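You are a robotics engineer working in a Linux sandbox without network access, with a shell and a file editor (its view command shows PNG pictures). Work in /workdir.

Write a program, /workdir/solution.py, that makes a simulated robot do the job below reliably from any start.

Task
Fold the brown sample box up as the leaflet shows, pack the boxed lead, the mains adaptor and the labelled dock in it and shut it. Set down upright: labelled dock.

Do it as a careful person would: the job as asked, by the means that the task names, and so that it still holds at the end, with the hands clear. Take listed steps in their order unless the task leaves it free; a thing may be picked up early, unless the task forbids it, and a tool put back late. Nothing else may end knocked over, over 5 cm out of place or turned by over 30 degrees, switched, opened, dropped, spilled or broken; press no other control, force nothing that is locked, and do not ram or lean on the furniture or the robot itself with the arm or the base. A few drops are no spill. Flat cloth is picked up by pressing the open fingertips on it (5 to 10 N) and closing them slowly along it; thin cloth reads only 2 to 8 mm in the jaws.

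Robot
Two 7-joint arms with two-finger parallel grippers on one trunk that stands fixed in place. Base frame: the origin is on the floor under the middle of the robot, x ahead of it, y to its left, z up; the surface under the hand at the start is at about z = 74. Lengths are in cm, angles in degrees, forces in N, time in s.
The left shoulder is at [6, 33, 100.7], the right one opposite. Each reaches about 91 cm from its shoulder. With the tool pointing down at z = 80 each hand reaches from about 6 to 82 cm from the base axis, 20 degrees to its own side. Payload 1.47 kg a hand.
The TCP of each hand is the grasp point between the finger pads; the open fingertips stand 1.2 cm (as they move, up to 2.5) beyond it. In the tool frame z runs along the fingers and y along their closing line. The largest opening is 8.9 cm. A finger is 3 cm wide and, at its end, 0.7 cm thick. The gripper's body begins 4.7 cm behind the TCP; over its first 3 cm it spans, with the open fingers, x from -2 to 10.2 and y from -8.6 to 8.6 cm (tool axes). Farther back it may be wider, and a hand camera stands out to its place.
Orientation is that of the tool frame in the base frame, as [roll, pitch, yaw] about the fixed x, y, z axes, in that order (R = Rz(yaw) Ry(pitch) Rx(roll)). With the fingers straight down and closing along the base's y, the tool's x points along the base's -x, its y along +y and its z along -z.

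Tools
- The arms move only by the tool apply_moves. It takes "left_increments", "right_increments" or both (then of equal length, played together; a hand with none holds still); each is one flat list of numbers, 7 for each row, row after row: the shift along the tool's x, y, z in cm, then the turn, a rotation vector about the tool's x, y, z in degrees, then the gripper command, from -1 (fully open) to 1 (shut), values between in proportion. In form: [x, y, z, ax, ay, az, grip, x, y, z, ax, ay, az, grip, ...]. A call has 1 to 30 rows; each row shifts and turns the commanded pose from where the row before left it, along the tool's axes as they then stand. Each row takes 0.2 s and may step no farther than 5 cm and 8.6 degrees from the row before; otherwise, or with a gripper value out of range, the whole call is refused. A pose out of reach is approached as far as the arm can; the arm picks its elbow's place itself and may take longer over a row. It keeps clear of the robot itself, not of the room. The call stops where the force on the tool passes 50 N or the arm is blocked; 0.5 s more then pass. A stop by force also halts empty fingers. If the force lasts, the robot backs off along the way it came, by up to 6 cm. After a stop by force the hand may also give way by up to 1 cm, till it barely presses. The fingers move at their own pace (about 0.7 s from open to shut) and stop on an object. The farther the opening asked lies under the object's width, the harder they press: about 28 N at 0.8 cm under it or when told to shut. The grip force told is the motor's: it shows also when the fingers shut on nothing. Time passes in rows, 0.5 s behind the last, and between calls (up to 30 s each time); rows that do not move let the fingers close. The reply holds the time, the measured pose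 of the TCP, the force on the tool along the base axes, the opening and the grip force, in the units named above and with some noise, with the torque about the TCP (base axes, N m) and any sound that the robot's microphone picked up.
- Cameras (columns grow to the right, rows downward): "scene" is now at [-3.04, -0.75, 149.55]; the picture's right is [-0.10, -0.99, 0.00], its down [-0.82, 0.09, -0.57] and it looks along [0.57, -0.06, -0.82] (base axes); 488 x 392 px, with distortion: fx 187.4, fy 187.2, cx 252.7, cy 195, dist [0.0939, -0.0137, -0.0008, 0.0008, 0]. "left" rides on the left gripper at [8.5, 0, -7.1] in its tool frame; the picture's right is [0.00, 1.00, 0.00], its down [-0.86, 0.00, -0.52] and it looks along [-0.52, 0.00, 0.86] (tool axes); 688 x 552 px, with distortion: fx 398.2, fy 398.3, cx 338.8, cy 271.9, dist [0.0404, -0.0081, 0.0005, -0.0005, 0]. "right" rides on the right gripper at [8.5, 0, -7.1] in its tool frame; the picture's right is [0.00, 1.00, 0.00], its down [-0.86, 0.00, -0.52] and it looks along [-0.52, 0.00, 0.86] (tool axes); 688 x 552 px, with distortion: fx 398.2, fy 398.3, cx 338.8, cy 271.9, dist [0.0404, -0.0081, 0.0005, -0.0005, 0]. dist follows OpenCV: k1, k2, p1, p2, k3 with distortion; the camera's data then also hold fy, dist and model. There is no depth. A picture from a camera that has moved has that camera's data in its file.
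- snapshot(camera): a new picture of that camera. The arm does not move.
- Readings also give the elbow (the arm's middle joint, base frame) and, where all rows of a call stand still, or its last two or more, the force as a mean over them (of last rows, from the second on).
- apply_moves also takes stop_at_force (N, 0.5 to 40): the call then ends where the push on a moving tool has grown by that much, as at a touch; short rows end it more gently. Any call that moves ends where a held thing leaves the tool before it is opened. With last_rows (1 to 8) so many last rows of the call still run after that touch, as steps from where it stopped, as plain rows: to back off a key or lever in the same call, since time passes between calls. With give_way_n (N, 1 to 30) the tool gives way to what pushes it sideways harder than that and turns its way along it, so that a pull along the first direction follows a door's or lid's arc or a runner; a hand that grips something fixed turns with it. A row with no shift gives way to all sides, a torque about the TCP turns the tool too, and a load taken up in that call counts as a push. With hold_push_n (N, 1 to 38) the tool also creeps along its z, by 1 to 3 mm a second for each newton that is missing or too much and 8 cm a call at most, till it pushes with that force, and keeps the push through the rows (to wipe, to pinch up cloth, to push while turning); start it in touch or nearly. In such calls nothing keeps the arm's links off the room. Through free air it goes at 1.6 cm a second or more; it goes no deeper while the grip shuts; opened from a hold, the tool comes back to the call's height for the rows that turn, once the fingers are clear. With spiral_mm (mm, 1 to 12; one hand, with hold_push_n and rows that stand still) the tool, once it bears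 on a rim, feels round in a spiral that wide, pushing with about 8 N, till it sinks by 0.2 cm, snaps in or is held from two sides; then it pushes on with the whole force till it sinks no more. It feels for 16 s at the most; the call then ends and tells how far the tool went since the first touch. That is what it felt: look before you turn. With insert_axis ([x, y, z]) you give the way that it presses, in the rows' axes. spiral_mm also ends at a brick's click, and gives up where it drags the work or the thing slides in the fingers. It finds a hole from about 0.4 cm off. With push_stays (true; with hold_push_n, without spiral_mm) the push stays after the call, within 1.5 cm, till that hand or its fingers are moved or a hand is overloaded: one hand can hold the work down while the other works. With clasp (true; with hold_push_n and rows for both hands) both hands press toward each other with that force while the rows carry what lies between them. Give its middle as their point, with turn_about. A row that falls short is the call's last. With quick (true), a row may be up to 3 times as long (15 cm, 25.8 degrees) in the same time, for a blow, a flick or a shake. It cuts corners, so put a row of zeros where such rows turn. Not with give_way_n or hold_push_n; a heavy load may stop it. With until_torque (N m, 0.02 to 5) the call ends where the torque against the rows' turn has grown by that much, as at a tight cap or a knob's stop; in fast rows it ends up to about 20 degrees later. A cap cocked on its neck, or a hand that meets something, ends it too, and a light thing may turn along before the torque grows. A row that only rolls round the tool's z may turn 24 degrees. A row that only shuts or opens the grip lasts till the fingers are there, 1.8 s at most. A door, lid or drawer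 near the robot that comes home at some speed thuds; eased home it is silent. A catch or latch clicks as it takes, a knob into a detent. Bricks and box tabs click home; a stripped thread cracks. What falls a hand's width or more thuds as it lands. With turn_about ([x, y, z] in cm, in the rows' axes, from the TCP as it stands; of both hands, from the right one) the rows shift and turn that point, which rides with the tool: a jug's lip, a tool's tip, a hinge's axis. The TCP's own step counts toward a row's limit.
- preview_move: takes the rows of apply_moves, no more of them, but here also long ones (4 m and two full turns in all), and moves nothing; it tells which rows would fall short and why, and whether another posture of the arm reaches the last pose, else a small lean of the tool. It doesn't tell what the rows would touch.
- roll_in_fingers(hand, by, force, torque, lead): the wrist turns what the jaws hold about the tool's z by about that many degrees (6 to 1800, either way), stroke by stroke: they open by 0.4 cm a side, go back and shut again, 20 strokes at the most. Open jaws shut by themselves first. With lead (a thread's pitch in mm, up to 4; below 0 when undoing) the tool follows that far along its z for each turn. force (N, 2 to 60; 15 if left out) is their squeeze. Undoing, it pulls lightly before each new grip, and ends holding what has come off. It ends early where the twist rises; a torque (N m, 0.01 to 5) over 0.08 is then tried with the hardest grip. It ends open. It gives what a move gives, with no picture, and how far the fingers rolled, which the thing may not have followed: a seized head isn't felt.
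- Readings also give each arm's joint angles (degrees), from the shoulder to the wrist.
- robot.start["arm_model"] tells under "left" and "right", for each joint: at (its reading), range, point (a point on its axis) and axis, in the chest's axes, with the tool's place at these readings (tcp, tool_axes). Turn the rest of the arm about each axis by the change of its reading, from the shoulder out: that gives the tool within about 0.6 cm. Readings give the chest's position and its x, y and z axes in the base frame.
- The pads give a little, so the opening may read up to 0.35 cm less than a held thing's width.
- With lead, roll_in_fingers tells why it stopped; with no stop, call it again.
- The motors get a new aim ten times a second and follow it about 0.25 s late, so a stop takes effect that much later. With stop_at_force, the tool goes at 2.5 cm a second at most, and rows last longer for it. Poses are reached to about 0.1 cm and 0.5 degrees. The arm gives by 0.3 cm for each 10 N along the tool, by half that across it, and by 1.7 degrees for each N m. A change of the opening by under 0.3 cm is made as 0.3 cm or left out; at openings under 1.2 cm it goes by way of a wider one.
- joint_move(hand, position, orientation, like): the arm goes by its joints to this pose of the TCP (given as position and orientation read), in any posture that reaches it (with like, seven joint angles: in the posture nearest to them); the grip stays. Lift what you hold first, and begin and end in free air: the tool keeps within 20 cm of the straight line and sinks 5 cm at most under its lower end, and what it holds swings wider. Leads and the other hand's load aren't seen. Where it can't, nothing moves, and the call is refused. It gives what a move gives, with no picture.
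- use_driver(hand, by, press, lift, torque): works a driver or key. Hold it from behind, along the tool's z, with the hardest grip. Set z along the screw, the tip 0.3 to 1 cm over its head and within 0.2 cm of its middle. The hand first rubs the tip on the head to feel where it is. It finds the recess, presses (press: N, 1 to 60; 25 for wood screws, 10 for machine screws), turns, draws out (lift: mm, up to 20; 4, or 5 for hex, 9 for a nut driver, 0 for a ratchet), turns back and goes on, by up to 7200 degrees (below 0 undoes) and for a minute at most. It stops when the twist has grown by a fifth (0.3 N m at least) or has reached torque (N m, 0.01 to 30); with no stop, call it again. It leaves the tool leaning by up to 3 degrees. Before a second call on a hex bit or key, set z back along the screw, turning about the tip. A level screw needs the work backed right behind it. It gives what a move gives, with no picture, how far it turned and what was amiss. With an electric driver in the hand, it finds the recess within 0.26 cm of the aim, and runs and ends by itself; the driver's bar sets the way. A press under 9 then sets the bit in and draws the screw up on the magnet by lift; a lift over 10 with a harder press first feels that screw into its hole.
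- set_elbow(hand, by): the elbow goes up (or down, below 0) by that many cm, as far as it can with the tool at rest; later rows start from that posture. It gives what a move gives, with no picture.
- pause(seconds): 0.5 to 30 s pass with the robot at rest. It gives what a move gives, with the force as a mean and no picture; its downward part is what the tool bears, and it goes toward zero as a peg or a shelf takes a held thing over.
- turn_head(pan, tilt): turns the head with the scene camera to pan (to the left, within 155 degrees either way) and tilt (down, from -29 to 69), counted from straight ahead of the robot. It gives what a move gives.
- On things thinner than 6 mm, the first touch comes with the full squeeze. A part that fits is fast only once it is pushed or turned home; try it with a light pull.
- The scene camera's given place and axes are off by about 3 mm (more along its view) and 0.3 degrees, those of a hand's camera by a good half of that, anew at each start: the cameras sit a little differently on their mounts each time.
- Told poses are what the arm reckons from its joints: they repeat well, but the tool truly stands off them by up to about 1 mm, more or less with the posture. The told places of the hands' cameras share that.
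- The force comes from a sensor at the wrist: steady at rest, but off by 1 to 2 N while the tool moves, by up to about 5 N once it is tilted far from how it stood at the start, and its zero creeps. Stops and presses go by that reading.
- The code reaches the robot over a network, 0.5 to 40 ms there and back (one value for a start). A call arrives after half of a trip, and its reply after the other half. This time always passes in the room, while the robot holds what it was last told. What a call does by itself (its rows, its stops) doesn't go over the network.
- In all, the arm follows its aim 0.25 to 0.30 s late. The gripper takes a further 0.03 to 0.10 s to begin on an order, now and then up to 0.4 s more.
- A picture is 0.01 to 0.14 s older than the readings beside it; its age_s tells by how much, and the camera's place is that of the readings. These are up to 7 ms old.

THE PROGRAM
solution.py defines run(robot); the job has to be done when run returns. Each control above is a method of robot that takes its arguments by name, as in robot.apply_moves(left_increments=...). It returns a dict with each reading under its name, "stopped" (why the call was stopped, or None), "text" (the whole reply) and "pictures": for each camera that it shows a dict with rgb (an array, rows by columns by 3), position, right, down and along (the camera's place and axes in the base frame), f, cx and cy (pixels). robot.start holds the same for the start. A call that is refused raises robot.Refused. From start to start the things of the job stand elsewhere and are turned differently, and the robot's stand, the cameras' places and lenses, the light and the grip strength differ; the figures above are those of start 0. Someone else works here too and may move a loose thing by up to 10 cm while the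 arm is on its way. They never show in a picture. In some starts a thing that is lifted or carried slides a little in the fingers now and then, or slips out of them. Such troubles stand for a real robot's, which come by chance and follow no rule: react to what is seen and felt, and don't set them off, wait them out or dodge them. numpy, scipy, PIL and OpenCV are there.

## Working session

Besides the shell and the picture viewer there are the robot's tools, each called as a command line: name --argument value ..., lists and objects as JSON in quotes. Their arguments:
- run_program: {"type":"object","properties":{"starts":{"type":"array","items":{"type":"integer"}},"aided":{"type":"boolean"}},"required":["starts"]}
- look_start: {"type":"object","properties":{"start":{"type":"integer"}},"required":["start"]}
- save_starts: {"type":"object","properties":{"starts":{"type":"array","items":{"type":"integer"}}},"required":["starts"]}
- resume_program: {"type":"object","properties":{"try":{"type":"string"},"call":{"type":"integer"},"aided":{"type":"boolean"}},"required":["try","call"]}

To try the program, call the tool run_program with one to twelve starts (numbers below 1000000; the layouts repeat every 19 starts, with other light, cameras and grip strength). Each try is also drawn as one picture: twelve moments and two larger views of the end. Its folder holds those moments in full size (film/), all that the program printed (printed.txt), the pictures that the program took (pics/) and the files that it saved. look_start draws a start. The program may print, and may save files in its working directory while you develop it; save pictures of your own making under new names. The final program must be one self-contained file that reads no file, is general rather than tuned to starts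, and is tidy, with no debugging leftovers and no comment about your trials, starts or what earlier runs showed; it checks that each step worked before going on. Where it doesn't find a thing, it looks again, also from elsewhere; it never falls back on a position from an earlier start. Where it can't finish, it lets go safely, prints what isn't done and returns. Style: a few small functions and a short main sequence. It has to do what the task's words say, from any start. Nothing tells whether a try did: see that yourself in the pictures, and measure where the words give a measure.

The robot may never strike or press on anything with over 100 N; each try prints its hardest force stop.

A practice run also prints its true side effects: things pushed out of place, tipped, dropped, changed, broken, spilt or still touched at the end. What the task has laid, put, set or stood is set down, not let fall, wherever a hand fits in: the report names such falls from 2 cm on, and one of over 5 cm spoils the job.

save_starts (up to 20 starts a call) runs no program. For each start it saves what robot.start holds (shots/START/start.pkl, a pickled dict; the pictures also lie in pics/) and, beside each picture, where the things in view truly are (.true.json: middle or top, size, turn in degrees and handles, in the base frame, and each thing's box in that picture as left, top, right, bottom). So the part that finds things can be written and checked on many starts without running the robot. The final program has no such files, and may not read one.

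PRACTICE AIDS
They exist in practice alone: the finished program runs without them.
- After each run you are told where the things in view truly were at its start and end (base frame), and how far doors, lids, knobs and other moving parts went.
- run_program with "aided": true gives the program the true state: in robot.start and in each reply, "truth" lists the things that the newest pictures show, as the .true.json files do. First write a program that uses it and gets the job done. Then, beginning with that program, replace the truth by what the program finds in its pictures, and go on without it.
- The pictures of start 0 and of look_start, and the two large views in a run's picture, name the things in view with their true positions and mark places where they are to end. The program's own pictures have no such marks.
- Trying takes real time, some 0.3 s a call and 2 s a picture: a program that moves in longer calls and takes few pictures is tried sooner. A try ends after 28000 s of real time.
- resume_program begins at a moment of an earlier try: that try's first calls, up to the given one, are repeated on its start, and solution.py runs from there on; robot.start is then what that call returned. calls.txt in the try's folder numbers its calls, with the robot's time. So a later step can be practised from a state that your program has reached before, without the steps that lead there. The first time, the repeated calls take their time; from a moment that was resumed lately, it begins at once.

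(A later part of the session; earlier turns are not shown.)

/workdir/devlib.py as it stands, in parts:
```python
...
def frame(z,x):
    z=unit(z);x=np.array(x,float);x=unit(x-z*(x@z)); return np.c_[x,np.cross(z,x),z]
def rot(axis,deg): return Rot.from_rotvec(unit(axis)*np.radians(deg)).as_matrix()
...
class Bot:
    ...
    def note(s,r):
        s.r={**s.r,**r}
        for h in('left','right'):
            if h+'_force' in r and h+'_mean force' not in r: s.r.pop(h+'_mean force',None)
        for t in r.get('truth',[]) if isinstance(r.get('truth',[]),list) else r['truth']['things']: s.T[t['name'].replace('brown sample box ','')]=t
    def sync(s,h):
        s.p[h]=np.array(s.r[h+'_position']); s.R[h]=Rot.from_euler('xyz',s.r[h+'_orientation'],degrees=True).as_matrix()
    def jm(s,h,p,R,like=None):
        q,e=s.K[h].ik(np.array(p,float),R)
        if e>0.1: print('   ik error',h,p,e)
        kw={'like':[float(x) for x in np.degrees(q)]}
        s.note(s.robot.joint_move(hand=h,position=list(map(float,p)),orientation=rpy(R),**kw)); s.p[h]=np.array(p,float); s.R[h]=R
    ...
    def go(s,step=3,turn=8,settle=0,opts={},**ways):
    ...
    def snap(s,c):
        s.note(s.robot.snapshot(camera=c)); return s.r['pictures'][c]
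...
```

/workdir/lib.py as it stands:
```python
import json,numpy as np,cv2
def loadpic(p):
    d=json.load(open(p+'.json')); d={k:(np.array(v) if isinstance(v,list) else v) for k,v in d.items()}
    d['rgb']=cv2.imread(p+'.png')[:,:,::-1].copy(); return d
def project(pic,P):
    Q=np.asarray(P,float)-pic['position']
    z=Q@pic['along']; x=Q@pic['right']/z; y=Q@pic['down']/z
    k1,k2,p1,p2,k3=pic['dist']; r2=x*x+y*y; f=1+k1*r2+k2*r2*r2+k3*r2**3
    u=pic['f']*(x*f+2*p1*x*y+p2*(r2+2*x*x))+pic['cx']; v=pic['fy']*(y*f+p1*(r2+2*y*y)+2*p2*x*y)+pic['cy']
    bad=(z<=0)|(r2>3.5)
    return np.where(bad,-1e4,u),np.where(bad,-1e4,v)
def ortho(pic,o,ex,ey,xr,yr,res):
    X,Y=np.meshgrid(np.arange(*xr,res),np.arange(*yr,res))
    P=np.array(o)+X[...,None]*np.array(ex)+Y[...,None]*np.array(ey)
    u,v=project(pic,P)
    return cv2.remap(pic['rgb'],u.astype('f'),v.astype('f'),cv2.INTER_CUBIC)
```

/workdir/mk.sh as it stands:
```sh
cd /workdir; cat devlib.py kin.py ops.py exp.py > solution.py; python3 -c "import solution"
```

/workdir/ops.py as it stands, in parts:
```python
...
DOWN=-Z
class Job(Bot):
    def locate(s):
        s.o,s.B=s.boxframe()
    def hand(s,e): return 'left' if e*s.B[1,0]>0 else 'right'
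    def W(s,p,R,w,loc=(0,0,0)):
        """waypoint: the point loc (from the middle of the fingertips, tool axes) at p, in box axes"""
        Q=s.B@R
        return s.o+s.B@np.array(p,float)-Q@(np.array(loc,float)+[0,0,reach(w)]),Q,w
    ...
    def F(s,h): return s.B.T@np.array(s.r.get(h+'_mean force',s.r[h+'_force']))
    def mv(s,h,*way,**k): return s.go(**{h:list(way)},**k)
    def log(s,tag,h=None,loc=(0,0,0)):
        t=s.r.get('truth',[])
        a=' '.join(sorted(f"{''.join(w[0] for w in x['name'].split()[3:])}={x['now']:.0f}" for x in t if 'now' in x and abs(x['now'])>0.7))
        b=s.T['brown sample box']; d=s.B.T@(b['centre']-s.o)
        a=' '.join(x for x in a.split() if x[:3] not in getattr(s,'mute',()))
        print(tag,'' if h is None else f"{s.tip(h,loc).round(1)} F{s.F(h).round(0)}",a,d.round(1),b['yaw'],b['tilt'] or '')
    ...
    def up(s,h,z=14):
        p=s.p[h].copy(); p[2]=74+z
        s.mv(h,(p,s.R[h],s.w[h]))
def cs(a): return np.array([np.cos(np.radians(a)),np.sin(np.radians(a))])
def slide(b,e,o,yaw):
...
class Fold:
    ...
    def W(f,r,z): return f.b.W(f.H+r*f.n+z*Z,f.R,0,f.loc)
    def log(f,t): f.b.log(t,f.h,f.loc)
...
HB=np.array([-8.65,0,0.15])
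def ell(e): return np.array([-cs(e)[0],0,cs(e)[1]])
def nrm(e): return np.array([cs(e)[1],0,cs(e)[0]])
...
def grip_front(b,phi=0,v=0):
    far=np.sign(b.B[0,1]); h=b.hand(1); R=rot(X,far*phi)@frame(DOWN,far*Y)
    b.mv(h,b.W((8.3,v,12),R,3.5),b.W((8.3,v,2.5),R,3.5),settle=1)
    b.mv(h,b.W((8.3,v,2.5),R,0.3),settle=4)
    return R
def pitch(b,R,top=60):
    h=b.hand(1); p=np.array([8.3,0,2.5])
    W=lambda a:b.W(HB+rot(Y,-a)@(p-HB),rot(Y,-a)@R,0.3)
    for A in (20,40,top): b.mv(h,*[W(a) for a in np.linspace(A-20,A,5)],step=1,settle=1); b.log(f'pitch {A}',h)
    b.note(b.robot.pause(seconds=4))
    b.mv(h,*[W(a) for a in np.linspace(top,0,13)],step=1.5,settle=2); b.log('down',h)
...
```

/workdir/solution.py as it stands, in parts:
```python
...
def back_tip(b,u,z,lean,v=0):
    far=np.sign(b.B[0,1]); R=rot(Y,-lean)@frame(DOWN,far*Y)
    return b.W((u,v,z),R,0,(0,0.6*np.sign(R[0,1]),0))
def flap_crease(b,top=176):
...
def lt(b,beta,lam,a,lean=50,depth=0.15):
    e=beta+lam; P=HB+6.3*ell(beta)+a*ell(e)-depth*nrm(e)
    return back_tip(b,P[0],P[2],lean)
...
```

```bash
cd /workdir && cat runs/034_start5/printed.txt | cut -c1-260; echo; head -12 runs/038_start5/printed.txt; grep -h "wt=" runs/035_start5/printed.txt | cut -c1-200
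```

```text
start w=1.08 g=2.1 [89.9, 69.2, 109.6, 88.3, 88.3] [ 8.4 -2.1  1.5] F[-1.  7. 27.] fw=90 iw=110 lfe=90 ls=88 rfe=90 rs=88 wt=69 [0.  0.  0.1] 171.0 
0.7 w=0.92 g=10.2 [90.0, 70.4, 109.6, 88.3, 88.3] [ 8.4 -2.1  1.5] F[-1.  7. 26.] fw=90 iw=110 lfe=90 ls=88 rfe=90 rs=88 wt=70 [0.  0.  0.1] 171.0 
0.3 w=0.92 g=16.5 [90.0, 71.8, 108.4, 88.4, 88.4] [ 8.4 -2.1  1.5] F[ 0.  6. 26.] fw=90 iw=108 lfe=90 ls=88 rfe=90 rs=88 wt=72 [ 0.  -0.1  0.1] 171.0 
down w=0.96 g=16.4 [90.1, 73.2, 107.0, 88.5, 88.5] [ 8.4 -2.1  1.4] F[-1.  9. 33.] fw=90 iw=107 lfe=90 ls=88 rfe=90 rs=88 wt=73 [ 0.  -0.1  0.1] 171.0 
   !! ['heard: click, click']
down w=0.96 g=16.2 [89.7, 80.2, 100.1, 88.7, 88.7] [ 8.4 -2.1  1.4] F[-2. 11. 39.] fw=90 iw=100 lfe=90 ls=89 rfe=90 rs=89 wt=80 [ 0.  -0.1  0.1] 171.0 
up w=0.96 g=16.7 [89.7, 80.3, 100.0, 88.7, 88.7] [ 8.4 -2.1  1.4] F[-0. -3.  1.] fw=90 iw=100 lfe=90 ls=89 rfe=90 rs=89 wt=80 [ 0.  -0.1  0.1] 171.0 
open w=3.48 g=0.2 [89.7, 79.2, 100.1, 88.7, 88.7] [ 8.3 -2.1  1.5] F[ 0. -2.  3.] fw=90 iw=100 lfe=90 ls=89 rfe=90 rs=89 wt=79 [ 0.  -0.1  0.1] 171.0 
free [ 8.4 -1.9 12.8] F[-0. -0.  0.] fw=90 iw=100 lfe=90 ls=89 rfe=90 rs=89 wt=79 [ 0.  -0.1  0.1] 171.0 

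flap top [-27.7  -0.    1. ] F[-2.  1.  3.] bw=4 lbe=82 lf=169 llw=92 rbe=82 rlw=92 [0.  0.  0.8] -180.0 4
pressed [-27.7  -0.    0.8] F[-3.  1.  5.] bw=4 lbe=82 lf=172 llw=92 rbe=82 rlw=92 [0.  0.  0.8] -180.0 4
held [-27.7  -0.    0.8] F[-3.  2.  7.] bw=4 lbe=82 lf=172 llw=92 rbe=82 rlw=92 [0.  0.  0.8] -180.0 4
off [-38.8   0.1  13.5] F[-0.  0.  0.] bw=4 lbe=82 lf=103 llw=92 rbe=82 rlw=92 [0.  0.  0.8] -180.0 4
grip  bw=4 lbe=82 lf=103 rbe=82 rlw=92 [0.  0.  0.2] -180.0 
pitch 20 [6.5 0.4 7. ] F[-0. -0.  1.] bw=20 lbe=82 lf=103 rbe=82 rlw=91 [-1.   0.   3.1] -180.0 20
pitch 40 [ 2.8  0.3 11.8] F[-0.  1.  2.] bw=39 lbe=84 lf=103 rbe=84 [-3.  -0.1  5.6] 180.0 39
pitch 70 [-5.   0.3 16.5] F[ 2.  4. 19.] bw=69 lbe=88 lf=103 rbe=88 rlw=91 [-7.  -0.1  8.2] 180.0 69
down [8.2 0.4 1.4] F[-1. -0.  0.] bw=14 l=-1 lbe=82 lf=102 rbe=82 [-0.2  0.1  0.2] -180.0 
under [-29.5  -0.1   1. ] F[-4. -0.  7.] l=-1 lbe=82 lf=102 llw=92 rbe=82 rlw=91 [0.  0.  0.2] -180.0 
upright [-9.2 -0.1 12.5] F[-2. -1.  0.] bw=86 l=6 lbe=89 lf=102 llw=92 rbe=89 rlw=91 [0.  0.  0.2] -180.0 
12 [-7.6 -0.1 12.4] F[-3. -0.  1.] bw=90 l=12 lbe=90 lf=102 llw=92 rbe=90 rlw=91 [0.  0.  0.2] -180.0 
grip [ 8.4 -0.   2.5] F[-0. -0.  0.] lbe=82 rbe=82 wt=79 [-0.1 -0.1  0.2] 171.0 
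pitch 20 [ 6.5 -0.   8.1] F[ 1. -0.  2.] bw=13 l=5 lbe=82 rbe=82 wt=79 [-0.7 -0.   3.3] 171.0 18
pitch 40 [ 2.9 -0.  12.8] F[-1.  0.  3.] bw=33 l=4 lbe=84 rbe=84 wt=78 [-2.4 -0.1  5.9] 171.0 37
pitch 60 [-2.1 -0.  16. ] F[-1.  1.  3.] bw=57 l=1 lbe=87 rbe=87 wt=78 [-4.6 -0.1  7.7] 171.0 58
down [8.4 0.  2.5] F[-0. -1.  2.] bw=20 l=-1 lbe=82 rbe=82 wt=78 [0.  0.  0.2] 171.0 
```

View /workdir/runs/038_start5/film.png

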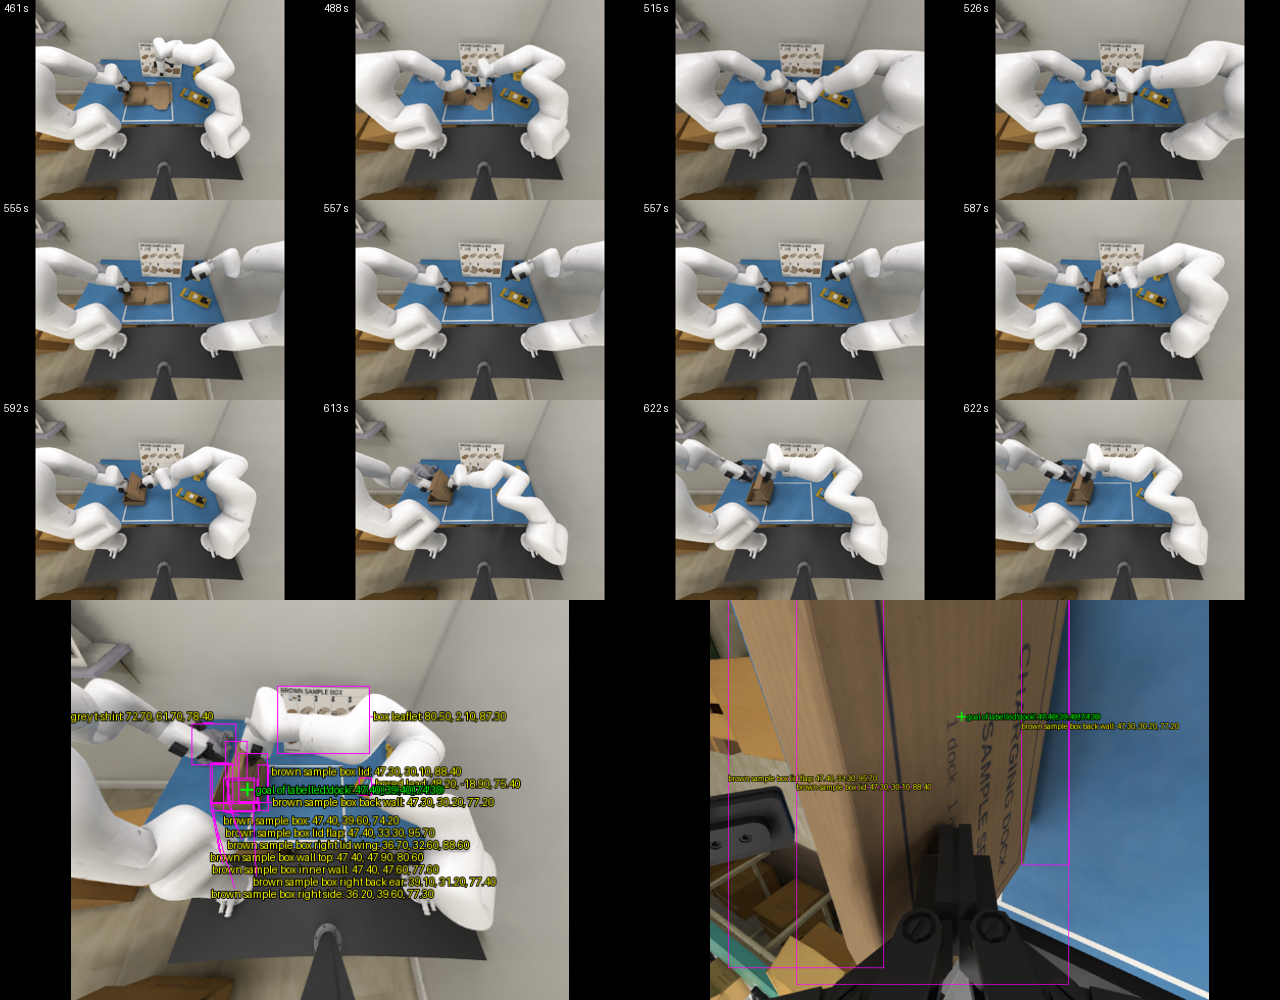

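```bash
cd /workdir
python3 - <<'E'
s=open('ops.py').read()
s=s.replace("s.mv(h,(p,s.R[h],s.w[h]))\n","s.mv(h,(p,s.R[h],s.w[h]),settle=2); s.sync(h)\n")
e=open('exp.py').read()
open('ops.py','w').write(s+e[:e.index('def run')])
E
cat > exp.py <<'E'
def run(robot):
    b=Job(robot); b.w['left']=0; b.w['right']=0; b.snap('scene'); b.locate(); b.mute=('lfe','rfe','iw=','fw=','ls=','rs=','lbe','rbe')
    h='right'; b.log('start')
    b.mv(h,b.W((-36,0,15),frame(DOWN,-X),0))
    b.jm(h,*back_tip(b,-38,14,15)[:2])
    flap_crease(b)
    b.up('left',17); b.mv(h,back_tip(b,-42,22,50)); b.locate()
    R=grip_front(b); b.locate(); b.snap('scene'); b.log('grip')
    pitch(b,R,75); b.locate()
    b.mv('left',b.W((8.3,0,2.5),R,3),settle=3); b.up('left',14)
    R=rot(Y,28)@frame(DOWN,X); loc=(-1.6,0,0)
    b.jm('left',*b.W((14,0,13),R,3,loc)[:2]); b.locate()
    b.mv('left',b.W((12,0,5.3),R,7,loc),b.W((8.9,0,5.3),R,7,loc),step=1.5,settle=1); b.log('stop','left',loc)
    b.mv(h,back_tip(b,-34,9,47),back_tip(b,-33,2.6,47),back_tip(b,-29,2.6,47),step=2,settle=1); b.log('under',h)
    b.mv(h,*[lt(b,x,0,a,47) for x,a in np.linspace((15,14),(55,14),6)],*[lt(b,x,0,a,55) for x,a in np.linspace((55,14),(90,6),7)],step=1.2,settle=1); b.log('upright',h)
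    for lam in (12,24,36):
        b.mv(h,lt(b,91,lam-6,6,55),lt(b,91,lam,6,55),step=0.4,settle=1); b.log(lam,h)
    b.snap('scene')
    for lam in (44,52,60,68,76,83,88,91):
        a=6+(lam-36)/54*7; lean=55-(lam-36)/54*15
        b.mv(h,lt(b,91,lam,a,lean),step=0.3,settle=2); b.log(lam,h)
        if b.F(h)[2]>20: break
    b.snap('scene')
    b.mv(h,(b.p[h],b.R[h],0),settle=8,opts={'hold_push_n':15,'insert_axis':[float(x) for x in b.R[h].T@DOWN]}); b.log('pressed',h)
    b.up(h,25); b.mv('left',b.W((14,0,6),R,7,loc),b.W((14,0,20),R,7,loc)); b.snap('scene'); b.log('end',h); b.snap('left'); b.snap(h)
    for i in range(6):
        b.note(robot.pause(seconds=25)); b.snap('scene'); print([b.T[k]['now'] for k in('wall top','inner wall','lid','back wall','lid flap')])
E
sh mk.sh
```

```text
(no output)
```

resume_program --try "037_start5" --call 216 --aided true

```text
start 5: the program ran to its end; ended at 778 s after 56 calls; force stops 0; side effects: none; picture: runs/039_start5/film.png
truly, at the start (base frame, cm): brown sample box middle [42.7, 27.3, 74.1], turned 170.0 degrees; boxed lead middle [48.0, -22.5, 75.4], turned -30.0 degrees; brown sample box inside top [42.7, 27.1, 74.3], turned 170.0 degrees; mains adaptor middle [43.7, -29.5, 75.7], turned -35.0 degrees; labelled dock middle [39.2, -36.8, 76.8], turned -28.0 degrees; brown sample box back wall middle [40.8, 15.6, 74.1], turned to -0.0 degrees (shut 90.0, open 0.0); brown sample box left back ear middle [55.0, 13.8, 74.1], turned to 0.0 degrees (shut 90.0, open 0.0); brown sample box left side middle [56.8, 24.9, 74.1], turned to 0.0 degrees (shut 90.0, open 0.0); yellow tray middle [43.7, -29.5, 74.6], turned -32.0 degrees; brown sample box lid middle [38.9, 4.5, 74.1], turned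 to 0.0 degrees (shut 90.0, open 0.0); brown sample box front wall middle [44.7, 38.9, 74.1], turned to -0.0 degrees (shut 90.0, open 0.0); brown sample box right back ear middle [26.8, 18.5, 74.1], turned to 0.0 degrees (shut 90.0, open 0.0); brown sample box left lid wing middle [51.8, 1.9, 74.1], turned to 0.0 degrees (shut 90.0, open 0.0); brown sample box left front ear middle [58.7, 36.0, 74.1], turned to -0.0 degrees (shut 90.0, open 0.0); brown sample box right side middle [28.6, 29.6, 74.1], turned to 0.0 degrees (shut 90.0, open 0.0); brown sample box wall top middle [45.3, 42.4, 74.1], turned to -0.0 degrees (shut 90.0, open 0.0)
truly, at the end (base frame, cm): brown sample box middle [46.9, 25.6, 74.2], turned 179.0 degrees; boxed lead middle [48.0, -22.5, 75.4], turned -30.0 degrees; brown sample box inside top [46.9, 25.4, 74.3], turned 179.0 degrees; mains adaptor middle [43.7, -29.5, 75.7], turned -35.0 degrees; labelled dock middle [39.2, -36.8, 76.8], turned -28.0 degrees; brown sample box lid flap middle [47.0, 30.4, 87.8], turned to 102.1 degrees (shut 90.0, open 0.0); brown sample box lid middle [46.8, 22.7, 85.3], turned to 59.4 degrees (shut 90.0, open 0.0); brown sample box wall top middle [47.1, 33.9, 80.6], turned to 73.4 degrees (shut 90.0, open 0.0); brown sample box left lid wing middle [57.5, 24.3, 83.6], turned to 91.6 degrees (shut 90.0, open 0.0); brown sample box right lid wing middle [36.2, 24.8, 83.6], turned to 91.3 degrees (shut 90.0, open 0.0); brown sample box front wall middle [47.1, 34.2, 77.3], turned to 89.8 degrees (shut 90.0, open 0.0); brown sample box inner wall middle [47.1, 33.5, 77.5], turned to 105.7 degrees (shut 90.0, open 0.0); brown sample box left side middle [58.0, 25.3, 77.3], turned to 89.5 degrees (shut 90.0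, open 0.0); brown sample box back wall middle [46.7, 16.6, 77.3], turned to 83.6 degrees (shut 90.0, open 0.0); brown sample box right side middle [35.7, 25.8, 77.3], turned to 89.5 degrees (shut 90.0, open 0.0); brown sample box left back ear middle [54.9, 17.0, 77.3], turned to 89.2 degrees (shut 90.0, open 0.0)
truly, parts that move: brown sample box back wall turns from 90 (shut) to 0 (open) degrees: -0 at the start, -0 to 90.4 on the way, 83.6 at the end; brown sample box left back ear turns from 90 (shut) to 0 (open) degrees: 0 at the start, 0 to 90.1 on the way, 89.2 at the end; brown sample box left side turns from 90 (shut) to 0 (open) degrees: 0 at the start, 0 to 89.5 on the way, 89.5 at the end; brown sample box lid turns from 90 (shut) to 0 (open) degrees: 0 at the start, -1 to 92.5 on the way, 59.4 at the end; brown sample box front wall turns from 90 (shut) to 0 (open) degrees: -0 at the start, -0 to 89.8 on the way, 89.8 at the end; brown sample box right back ear turns from 90 (shut) to 0 (open) degrees: 0 at the start, 0 to 90.1 on the way, 89.2 at the end; brown sample box left lid wing turns from 90 (shut) to 0 (open) degrees: 0 at the start, 0 to 91.8 on the way, 91.6 at the end; brown sample box left front ear turns from 90 (shut) to 0 (open) degrees: -0 at the start, -0 to -0 on the way, -0 at the end
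start  bw=4 lf=58 rlw=92 wt=75 [0.  0.  0.8] -180.0 4
flap top [-27.7  -0.    1. ] F[-2.  1.  3.] bw=4 lf=169 rlw=92 wt=75 [0.  0.  0.8] -180.0 4
pressed [-27.7  -0.1   0.8] F[-2.  1.  5.] bw=4 lf=172 rlw=92 wt=75 [0.  0.  0.8] -180.0 4
held [-27.7  -0.1   0.8] F[-2.  2.  6.] bw=4 lf=172 rlw=92 wt=75 [0.  0.  0.8] -180.0 4
off [-38.7   0.1  13.6] F[-0.  0. -0.] bw=4 lf=103 rlw=92 wt=75 [0.  0.  0.8] -180.0 4
grip  bw=4 l=-1 lf=103 rlw=92 wt=75 [0.  0.  0.2] 180.0 
pitch 20 [ 6.5 -0.   8. ] F[-1. -0. -0.] bw=20 lf=103 llw=92 wt=75 [-0.7  0.1  3.1] 180.0 20
pitch 40 [ 2.8 -0.  12.8] F[-1.  1.  1.] bw=38 l=1 lf=103 llw=92 wt=75 [-2.3 -0.   5.8] 180.0 39
pitch 75 [-6.6  0.1 17.2] F[-1.  2.  4.] bw=74 lf=102 llw=92 rlw=91 wt=75 [-6.8  0.1  8.5] 180.0 74
down [8.2 0.  2.4] F[-1. -0.  0.] bw=19 l=-1 lf=102 llw=92 wt=75 [-0.2  0.2  0.2] 179.0 
stop [ 8.9 -0.   5.3] F[-0. -1. -1.] bw=19 l=-1 lf=102 llw=92 wt=73 [0.  0.  0.1] 179.0 
under [-29.7   0.1   1.8] F[-1. -0. -0.] bw=19 l=-1 lf=102 llw=92 rlw=91 wt=73 [0.  0.  0.1] 179.0 
upright [-9.4 -0.  11.5] F[-2. -0.  0.] bw=85 l=6 lf=102 llw=92 rlw=91 wt=73 [0.1 0.  0.2] 179.0 
12 [-7.9 -0.  11.5] F[-3. -1.  0.] bw=90 l=9 lf=102 llw=92 rlw=91 wt=73 [0.2 0.  0.2] 179.0 
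24 [-6.8  0.  11.2] F[-4. -0.  2.] bw=90 l=21 lf=102 llw=92 rlw=91 wt=73 [0.2 0.  0.1] 179.0 
36 [-5.7 -0.  10.6] F[-4. -0.  2.] bw=90 l=35 lf=102 llw=92 rlw=91 wt=73 [0.2 0.  0.1] 179.0 
44 [-4.4 -0.  10.6] F[-4. -1.  1.] bw=90 l=45 lf=102 rlw=91 wt=73 [0.3 0.  0.1] 179.0 
52 [-2.8 -0.  10.5] F[-3. -0.  1.] bw=90 l=55 lf=102 rlw=91 wt=73 [0.2 0.  0.1] 179.0 
60 [-1.3  0.  10.2] F[-2. -1.  1.] bw=90 l=64 lf=102 rlw=91 wt=73 [0.1 0.  0.1] 179.0 
68 [ 0.2 -0.1  9.4] F[-2. -0.  1.] bw=90 l=73 lf=102 rlw=91 wt=73 [0.1 0.  0.1] 179.0 
76 [1.7 0.  8.2] F[-2.  0.  2.] bw=90 l=82 lf=102 rlw=91 wt=73 [0.1 0.  0.1] 179.0 
83 [ 2.8 -0.   7. ] F[-1. -0.  1.] bw=90 l=89 lf=102 rlw=91 wt=73 [0.1 0.  0.1] 179.0 
88 [ 3.5 -0.1  6.3] F[-3.  1.  5.] bw=90 l=92 lf=102 rlw=91 wt=73 [0.1 0.  0.1] 179.0 
91 [ 3.9 -0.2  6.3] F[-6.  2. 12.] bw=90 l=92 lf=102 rlw=91 wt=73 [0.1 0.  0.1] 179.0 
pressed [ 3.9 -0.2  6.3] F[-7.  3. 15.] bw=90 l=92 lf=102 rlw=91 wt=73 [0.1 0.  0.1] 179.0 
end [ 3.9 -0.1 21.9] F[-0. -0. -0.] bw=84 l=59 lf=102 rlw=91 [0.1 0.  0.2] 179.0 
[73.4, 105.7, 59.4, 83.6, 102.1]
[73.4, 105.7, 59.4, 83.6, 102.1]
[73.4, 105.7, 59.4, 83.6, 102.1]
[73.4, 105.7, 59.4, 83.6, 102.1]
[73.4, 105.7, 59.4, 83.6, 102.1]
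[73.4, 105.7, 59.4, 83.6, 102.1]
```

```bash
cd /workdir
cat > exp.py <<'E'
def run(robot):
    b=Job(robot); b.w['left']=0; b.w['right']=0; b.snap('scene'); b.locate(); b.mute=('lfe','rfe','iw=','fw=','ls=','rs=','lbe','rbe','llw','rlw')
    h='right'; b.log('start')
    b.mv(h,b.W((-36,0,15),frame(DOWN,-X),0))
    b.jm(h,*back_tip(b,-42,22,50)[:2])
    b.up('left',17); b.locate()
    R=grip_front(b); b.locate(); b.snap('scene'); b.log('grip')
    pitch(b,R,75); b.locate()
    b.mv('left',b.W((8.3,0,2.5),R,3),settle=3); b.up('left',14)
    R=rot(Y,30)@frame(DOWN,X); loc=(-1.6,0,0)
    b.jm('left',*b.W((14,0,13),R,3,loc)[:2]); b.locate()
    L=lambda u,z:b.W((u,0,z),R,7,loc)
    b.mv('left',L(12,5.3),L(8.9,5.3),step=1.5,settle=1); b.log('stop','left',loc)
    b.mv(h,back_tip(b,-34,9,47),back_tip(b,-33,2.6,47),back_tip(b,-29,2.6,47),step=2,settle=1); b.log('under',h)
    b.mv(h,*[lt(b,x,0,a,47) for x,a in np.linspace((15,14),(55,14),6)],*[lt(b,x,0,a,55) for x,a in np.linspace((55,14),(90,6),7)],step=1.2,settle=1); b.log('upright',h)
    b.mv(h,*[lt(b,91,lam,6,55) for lam in range(6,37,6)],*[lt(b,91,lam,a,55) for lam,a in np.linspace((36,6),(55,8),5)],step=0.4,settle=2); b.log(55,h)
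    b.snap('scene')
    def flap(lam,a,r): 
        P=HB+6.3*Z+16.31*ell(90+lam)+r*ell(90+lam+a)-0.15*nrm(90+lam+a); return L(P[0],P[2])
    b.mv('left',L(12.5,5.5),L(12.5,15.5),flap(60,35,4.3),step=2,settle=2); b.log('above','left',loc)
    for lam,a,r in ((60,58,4.3),(61,70,4.1),(62,82,3.9),(63,94,3.7),(65,105,3.5),(70,105,3.3),(75,105,3.1)):
        b.go(left=[flap(lam,a,r)],right=[lt(b,91,lam-3,8+(lam-60)/10,55)],step=0.3,settle=2); b.log(f'{lam} {a}','left',loc)
    b.snap('scene')
    b.mv('left',L(12,9),L(12,5.3),L(9.0,5.3),step=1.5,settle=1); b.log('stop','left',loc)
    for lam in (78,83,87,90):
        a=9.5+(lam-72)/18*4; lean=55-(lam-72)/18*15
        b.mv(h,lt(b,91,lam,a,lean),step=0.3,settle=2); b.log(lam,h)
        if b.F(h)[2]>20: break
    b.mv(h,(b.p[h],b.R[h],0),settle=25,opts={'hold_push_n':12,'insert_axis':[float(x) for x in b.R[h].T@DOWN]}); b.log('pressed',h)
    b.up(h,25); b.mv('left',L(14,6),L(14,20)); b.snap('scene'); b.log('end',h)
    for i in range(3):
        b.note(robot.pause(seconds=20)); b.snap('scene'); print([b.T[k]['now'] for k in('wall top','inner wall','lid','back wall','lid flap')])
    b.locate(); R=frame(DOWN,Y*np.sign(b.B[0,1]))
    b.mv(h,back_tip(b,-25,25,30))
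    b.jm('left',*b.W((7.9,0,16),R,0)[:2]); b.w['left']=7
    b.mv('left',b.W((7.9,0,12),R,0),b.W((7.9,0,7.5),R,0),settle=3)
    b.mv('left',b.W((7.9,0,5.5),R,0),step=0.2,opts={'stop_at_force':3})
    for f in (10,20,30):
        b.mv('left',(b.p['left'],b.R['left'],0),settle=8,opts={'hold_push_n':f}); b.log(f,'left')
    b.up('left',22); b.snap('scene'); b.log('end'); b.snap('left')
E
sh mk.sh
```

```text
(no output)
```

resume_program --try "037_start5" --call 216 --aided true

```text
start 5: the program ran to its end; ended at 699 s after 55 calls; force stops 0; side effects: none; picture: runs/040_start5/film.png
truly, at the start (base frame, cm): brown sample box middle [42.7, 27.3, 74.1], turned 170.0 degrees; boxed lead middle [48.0, -22.5, 75.4], turned -30.0 degrees; brown sample box inside top [42.7, 27.1, 74.3], turned 170.0 degrees; mains adaptor middle [43.7, -29.5, 75.7], turned -35.0 degrees; labelled dock middle [39.2, -36.8, 76.8], turned -28.0 degrees; brown sample box back wall middle [40.8, 15.6, 74.1], turned to -0.0 degrees (shut 90.0, open 0.0); brown sample box left back ear middle [55.0, 13.8, 74.1], turned to 0.0 degrees (shut 90.0, open 0.0); brown sample box left side middle [56.8, 24.9, 74.1], turned to 0.0 degrees (shut 90.0, open 0.0); yellow tray middle [43.7, -29.5, 74.6], turned -32.0 degrees; brown sample box lid middle [38.9, 4.5, 74.1], turned to 0.0 degrees (shut 90.0, open 0.0); brown sample box front wall middle [44.7, 38.9, 74.1], turned to -0.0 degrees (shut 90.0, open 0.0); brown sample box right back ear middle [26.8, 18.5, 74.1], turned to 0.0 degrees (shut 90.0, open 0.0); brown sample box left lid wing middle [51.8, 1.9, 74.1], turned to 0.0 degrees (shut 90.0, open 0.0); brown sample box left front ear middle [58.7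, 36.0, 74.1], turned to -0.0 degrees (shut 90.0, open 0.0); brown sample box right side middle [28.6, 29.6, 74.1], turned to 0.0 degrees (shut 90.0, open 0.0); brown sample box wall top middle [45.3, 42.4, 74.1], turned to -0.0 degrees (shut 90.0, open 0.0)
truly, at the end (base frame, cm): boxed lead middle [48.0, -22.5, 75.4], turned -30.0 degrees; mains adaptor middle [43.7, -29.5, 75.7], turned -35.0 degrees; labelled dock middle [39.2, -36.8, 76.8], turned -28.0 degrees; brown sample box wall top middle [46.9, 34.1, 80.5], turned to 89.5 degrees (shut 90.0, open 0.0); brown sample box lid middle [46.9, 25.2, 80.1], turned to 92.5 degrees (shut 90.0, open 0.0); brown sample box inner wall middle [46.9, 33.8, 77.4], turned to 90.9 degrees (shut 90.0, open 0.0); brown sample box front wall middle [46.9, 34.4, 77.3], turned to 89.6 degrees (shut 90.0, open 0.0); brown sample box lid flap middle [46.9, 33.4, 77.1], turned to 86.5 degrees (shut 90.0, open 0.0); brown sample box left front ear middle [55.2, 34.0, 77.3], turned to 89.6 degrees (shut 90.0, open 0.0); brown sample box left lid wing middle [57.5, 25.5, 77.7], turned to 91.7 degrees (shut 90.0, open 0.0); brown sample box right lid wing middle [36.3, 25.6, 77.7], turned to 91.4 degrees (shut 90.0, open 0.0); brown sample box left side middle [58.1, 25.7, 77.3], turned to 89.5 degrees (shut 90.0, open 0.0); brown sample box right side middle [35.7, 25.8, 77.3], turned to 89.5 degrees (shut 90.0, open 0.0); brown sample box back wall middle [46.9, 17.1, 77.3], turned to 89.7 degrees (shut 90.0, open 0.0); box leaflet middle [80.5, 2.1, 87.3], turned -93.0 degrees; yellow tray middle [43.7, -29.5, 74.6], turned -32.0 degrees
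truly, parts that move: brown sample box back wall turns from 90 (shut) to 0 (open) degrees: -0 at the start, -0 to 90.4 on the way, 89.7 at the end; brown sample box left back ear turns from 90 (shut) to 0 (open) degrees: 0 at the start, 0 to 90 on the way, 89.6 at the end; brown sample box left side turns from 90 (shut) to 0 (open) degrees: 0 at the start, 0 to 89.5 on the way, 89.5 at the end; brown sample box lid turns from 90 (shut) to 0 (open) degrees: 0 at the start, -1.2 to 92.6 on the way, 92.5 at the end; brown sample box front wall turns from 90 (shut) to 0 (open) degrees: -0 at the start, -0 to 89.6 on the way, 89.6 at the end; brown sample box right back ear turns from 90 (shut) to 0 (open) degrees: 0 at the start, 0 to 90 on the way, 89.6 at the end; brown sample box left lid wing turns from 90 (shut) to 0 (open) degrees: 0 at the start, 0 to 91.8 on the way, 91.7 at the end; brown sample box left front ear turns from 90 (shut) to 0 (open) degrees: -0 at the start, -0 to 89.6 on the way, 89.6 at the end
start  bw=4 lf=58 wt=75 [0.  0.  0.8] -180.0 4
grip  bw=4 l=-1 lf=58 wt=75 [0.  0.  0.2] -180.0 
pitch 20 [6.5 0.1 8.1] F[-0. -0.  0.] bw=20 lf=58 wt=75 [-0.6  0.   3.1] -180.0 20
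pitch 40 [ 2.8  0.1 12.8] F[-0.  0.  1.] bw=38 l=1 lf=58 wt=75 [-2.3  0.   5.8] -180.0 39
pitch 75 [-6.5  0.1 17.1] F[-0.  1.  3.] bw=74 lf=58 wt=75 [-6.7  0.   8.5] -180.0 74
down [8.3 0.2 2.4] F[-0.  0.  1.] bw=18 l=-1 lf=58 wt=75 [-0.1  0.1  0.1] 180.0 
stop [8.9 0.1 5.3] F[-1. -1. -0.] bw=18 l=-1 lf=58 wt=73 [0.  0.  0.1] 180.0 
under [-29.4  -0.    2.2] F[-1. -1.  0.] bw=19 l=-1 lf=65 wt=73 [0.1 0.  0.2] 180.0 
upright [-9.2  0.  12. ] F[-2. -1.  0.] bw=86 l=6 lf=59 wt=73 [0.1 0.  0.2] 180.0 
55 [-2.4  0.  10.6] F[-3. -1.  1.] bw=90 l=57 lf=59 wt=73 [0.1 0.  0.1] 180.0 
above [ 9.7  0.1 14.3] F[-1. -1. -1.] bw=90 l=57 lf=59 [0.3 0.  0.1] 180.0 
60 58 [ 9.3  0.  12.7] F[-0. -1. -0.] bw=90 l=60 lf=62 [0.3 0.  0.1] 180.0 
61 70 [ 8.8  0.  11.7] F[ 0. -1. -0.] bw=90 l=61 lf=74 [0.2 0.  0.1] 180.0 
62 82 [ 8.1  0.  11. ] F[ 1. -1. -0.] bw=90 l=62 lf=86 [0.2 0.  0.1] 180.0 
63 94 [ 7.6  0.  10.5] F[ 2. -1. -0.] bw=90 l=64 lf=96 [0.2 0.  0.1] 180.0 
65 105 [7.  0.  9.9] F[ 3. -1. -1.] bw=90 l=64 lf=107 [0.2 0.  0.1] 180.0 
70 105 [7.1 0.  8.7] F[ 3. -1. -1.] bw=90 l=69 lf=110 [0.3 0.  0.1] 180.0 
75 105 [7.4 0.  7.7] F[2. 0. 4.] bw=90 l=74 lf=112 [0.5 0.  0.1] 180.0 
stop [ 9.  -0.   5.2] F[ 2. -1. -1.] bw=90 l=77 lf=98 [0.1 0.1 0.1] 180.0 
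78 [ 1.6 -0.1  8.2] F[-2. -1.  2.] bw=90 l=82 lf=96 [0.1 0.1 0.1] 180.0 
83 [2.8 0.  7.5] F[-1. -0.  1.] bw=90 l=87 lf=93 [0.1 0.1 0.1] 180.0 
87 [ 3.8 -0.   6.7] F[-1. -0.  1.] bw=90 l=91 lf=90 [0.1 0.1 0.1] 180.0 
90 [ 4.4 -0.1  6.4] F[-3.  0.  6.] bw=90 l=92 lf=88 [0.1 0.1 0.1] 180.0 
pressed [ 4.5 -0.1  6.3] F[-6.  2. 12.] bw=90 l=92 lf=88 [0.1 0.1 0.1] 180.0 
end [ 4.5 -0.1 22.2] F[-1. -0. -0.] bw=90 l=92 lf=88 wt=73 [0.1 0.1 0.2] 180.0 
[73.3, 105.8, 92.3, 90.0, 87.9]
[73.3, 105.8, 92.3, 90.0, 87.9]
[73.3, 105.8, 92.3, 90.0, 87.9]
10 [ 8.  -0.1  6.8] F[-0.  3. 10.] bw=90 l=92 lf=88 wt=73 [0.  0.  0.1] 180.0 
20 [ 8.  -0.2  6.8] F[-0.  6. 19.] bw=90 l=92 lf=86 wt=75 [0.  0.  0.1] 180.0 
30 [ 7.9 -0.2  6.6] F[-1. 10. 29.] bw=90 l=93 lf=86 wt=90 [0.  0.  0.1] 180.0 
end  bw=90 l=92 lf=86 wt=90 [-0.1 -0.   0.2] 180.0
```

```bash
cd /workdir
python3 - <<'E'
import json,glob,pickle,numpy as np
for i in range(19):
    T={}
    for f in glob.glob(f'shots/{i}/**/*.true.json',recursive=True):
        d=json.load(open(f)); d=d if isinstance(d,list) else d['things']
        for t in d: T[t['name']]=t
    if i==0: print(T['yellow tray'],T['labelled dock'],T['box leaflet'],T['brown sample box'],[k for k in T if 'sample' not in k])
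    s=f"{i} box {T['brown sample box']['centre'][:2]} {(T['brown sample box']['yaw']-90+180)%360-180:.0f}"
    for k in T:
        if 'sample' not in k: s+=f" | {k.split()[-1]} {[round(x) for x in T[k].get('centre',T[k].get('top'))[:2]]} {T[k].get('yaw','')}"
    print(s)
E
ls shots/0 shots/0/*
```

```text
shots/0/start.pkl

shots/0:
pics
start.pkl

shots/0/pics:
000_left.json
000_left.png
000_left.true.json
000_right.json
000_right.png
000_right.true.json
000_scene.json
000_scene.png
000_scene.true.jsonTraceback (most recent call last):
  File "<stdin>", line 7, in <module>
KeyError: 'box leaflet'
```

```bash
cd /workdir && python3 - <<'E'
from lib import *
import glob
ims=[]
for i in range(19):
    p=loadpic(glob.glob(f'shots/{i}/pics/*scene.png')[0][:-4])
    im=ortho(p,(0,0,74),(0,-1,0),(-1,0,0),(-75,55),(-100,-10),0.42)
    im=np.ascontiguousarray(im)
    for y in (-40,-20,0,20,40,60): cv2.line(im,(int((75-y)/0.42),0),(int((75-y)/0.42),6),(255,0,0))
    for x in (20,40,60,80): cv2.line(im,(0,int((100-x)/0.42)),(6,int((100-x)/0.42)),(255,0,0))
    cv2.putText(im,str(i),(10,20),0,0.6,(255,255,0),2); ims.append(im)
ims.append(ims[0]*0)
cv2.imwrite('v.png',np.vstack([np.hstack(ims[k*4:k*4+4]) for k in range(5)])[:,:,::-1])
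E
```

```text
(no output)
```

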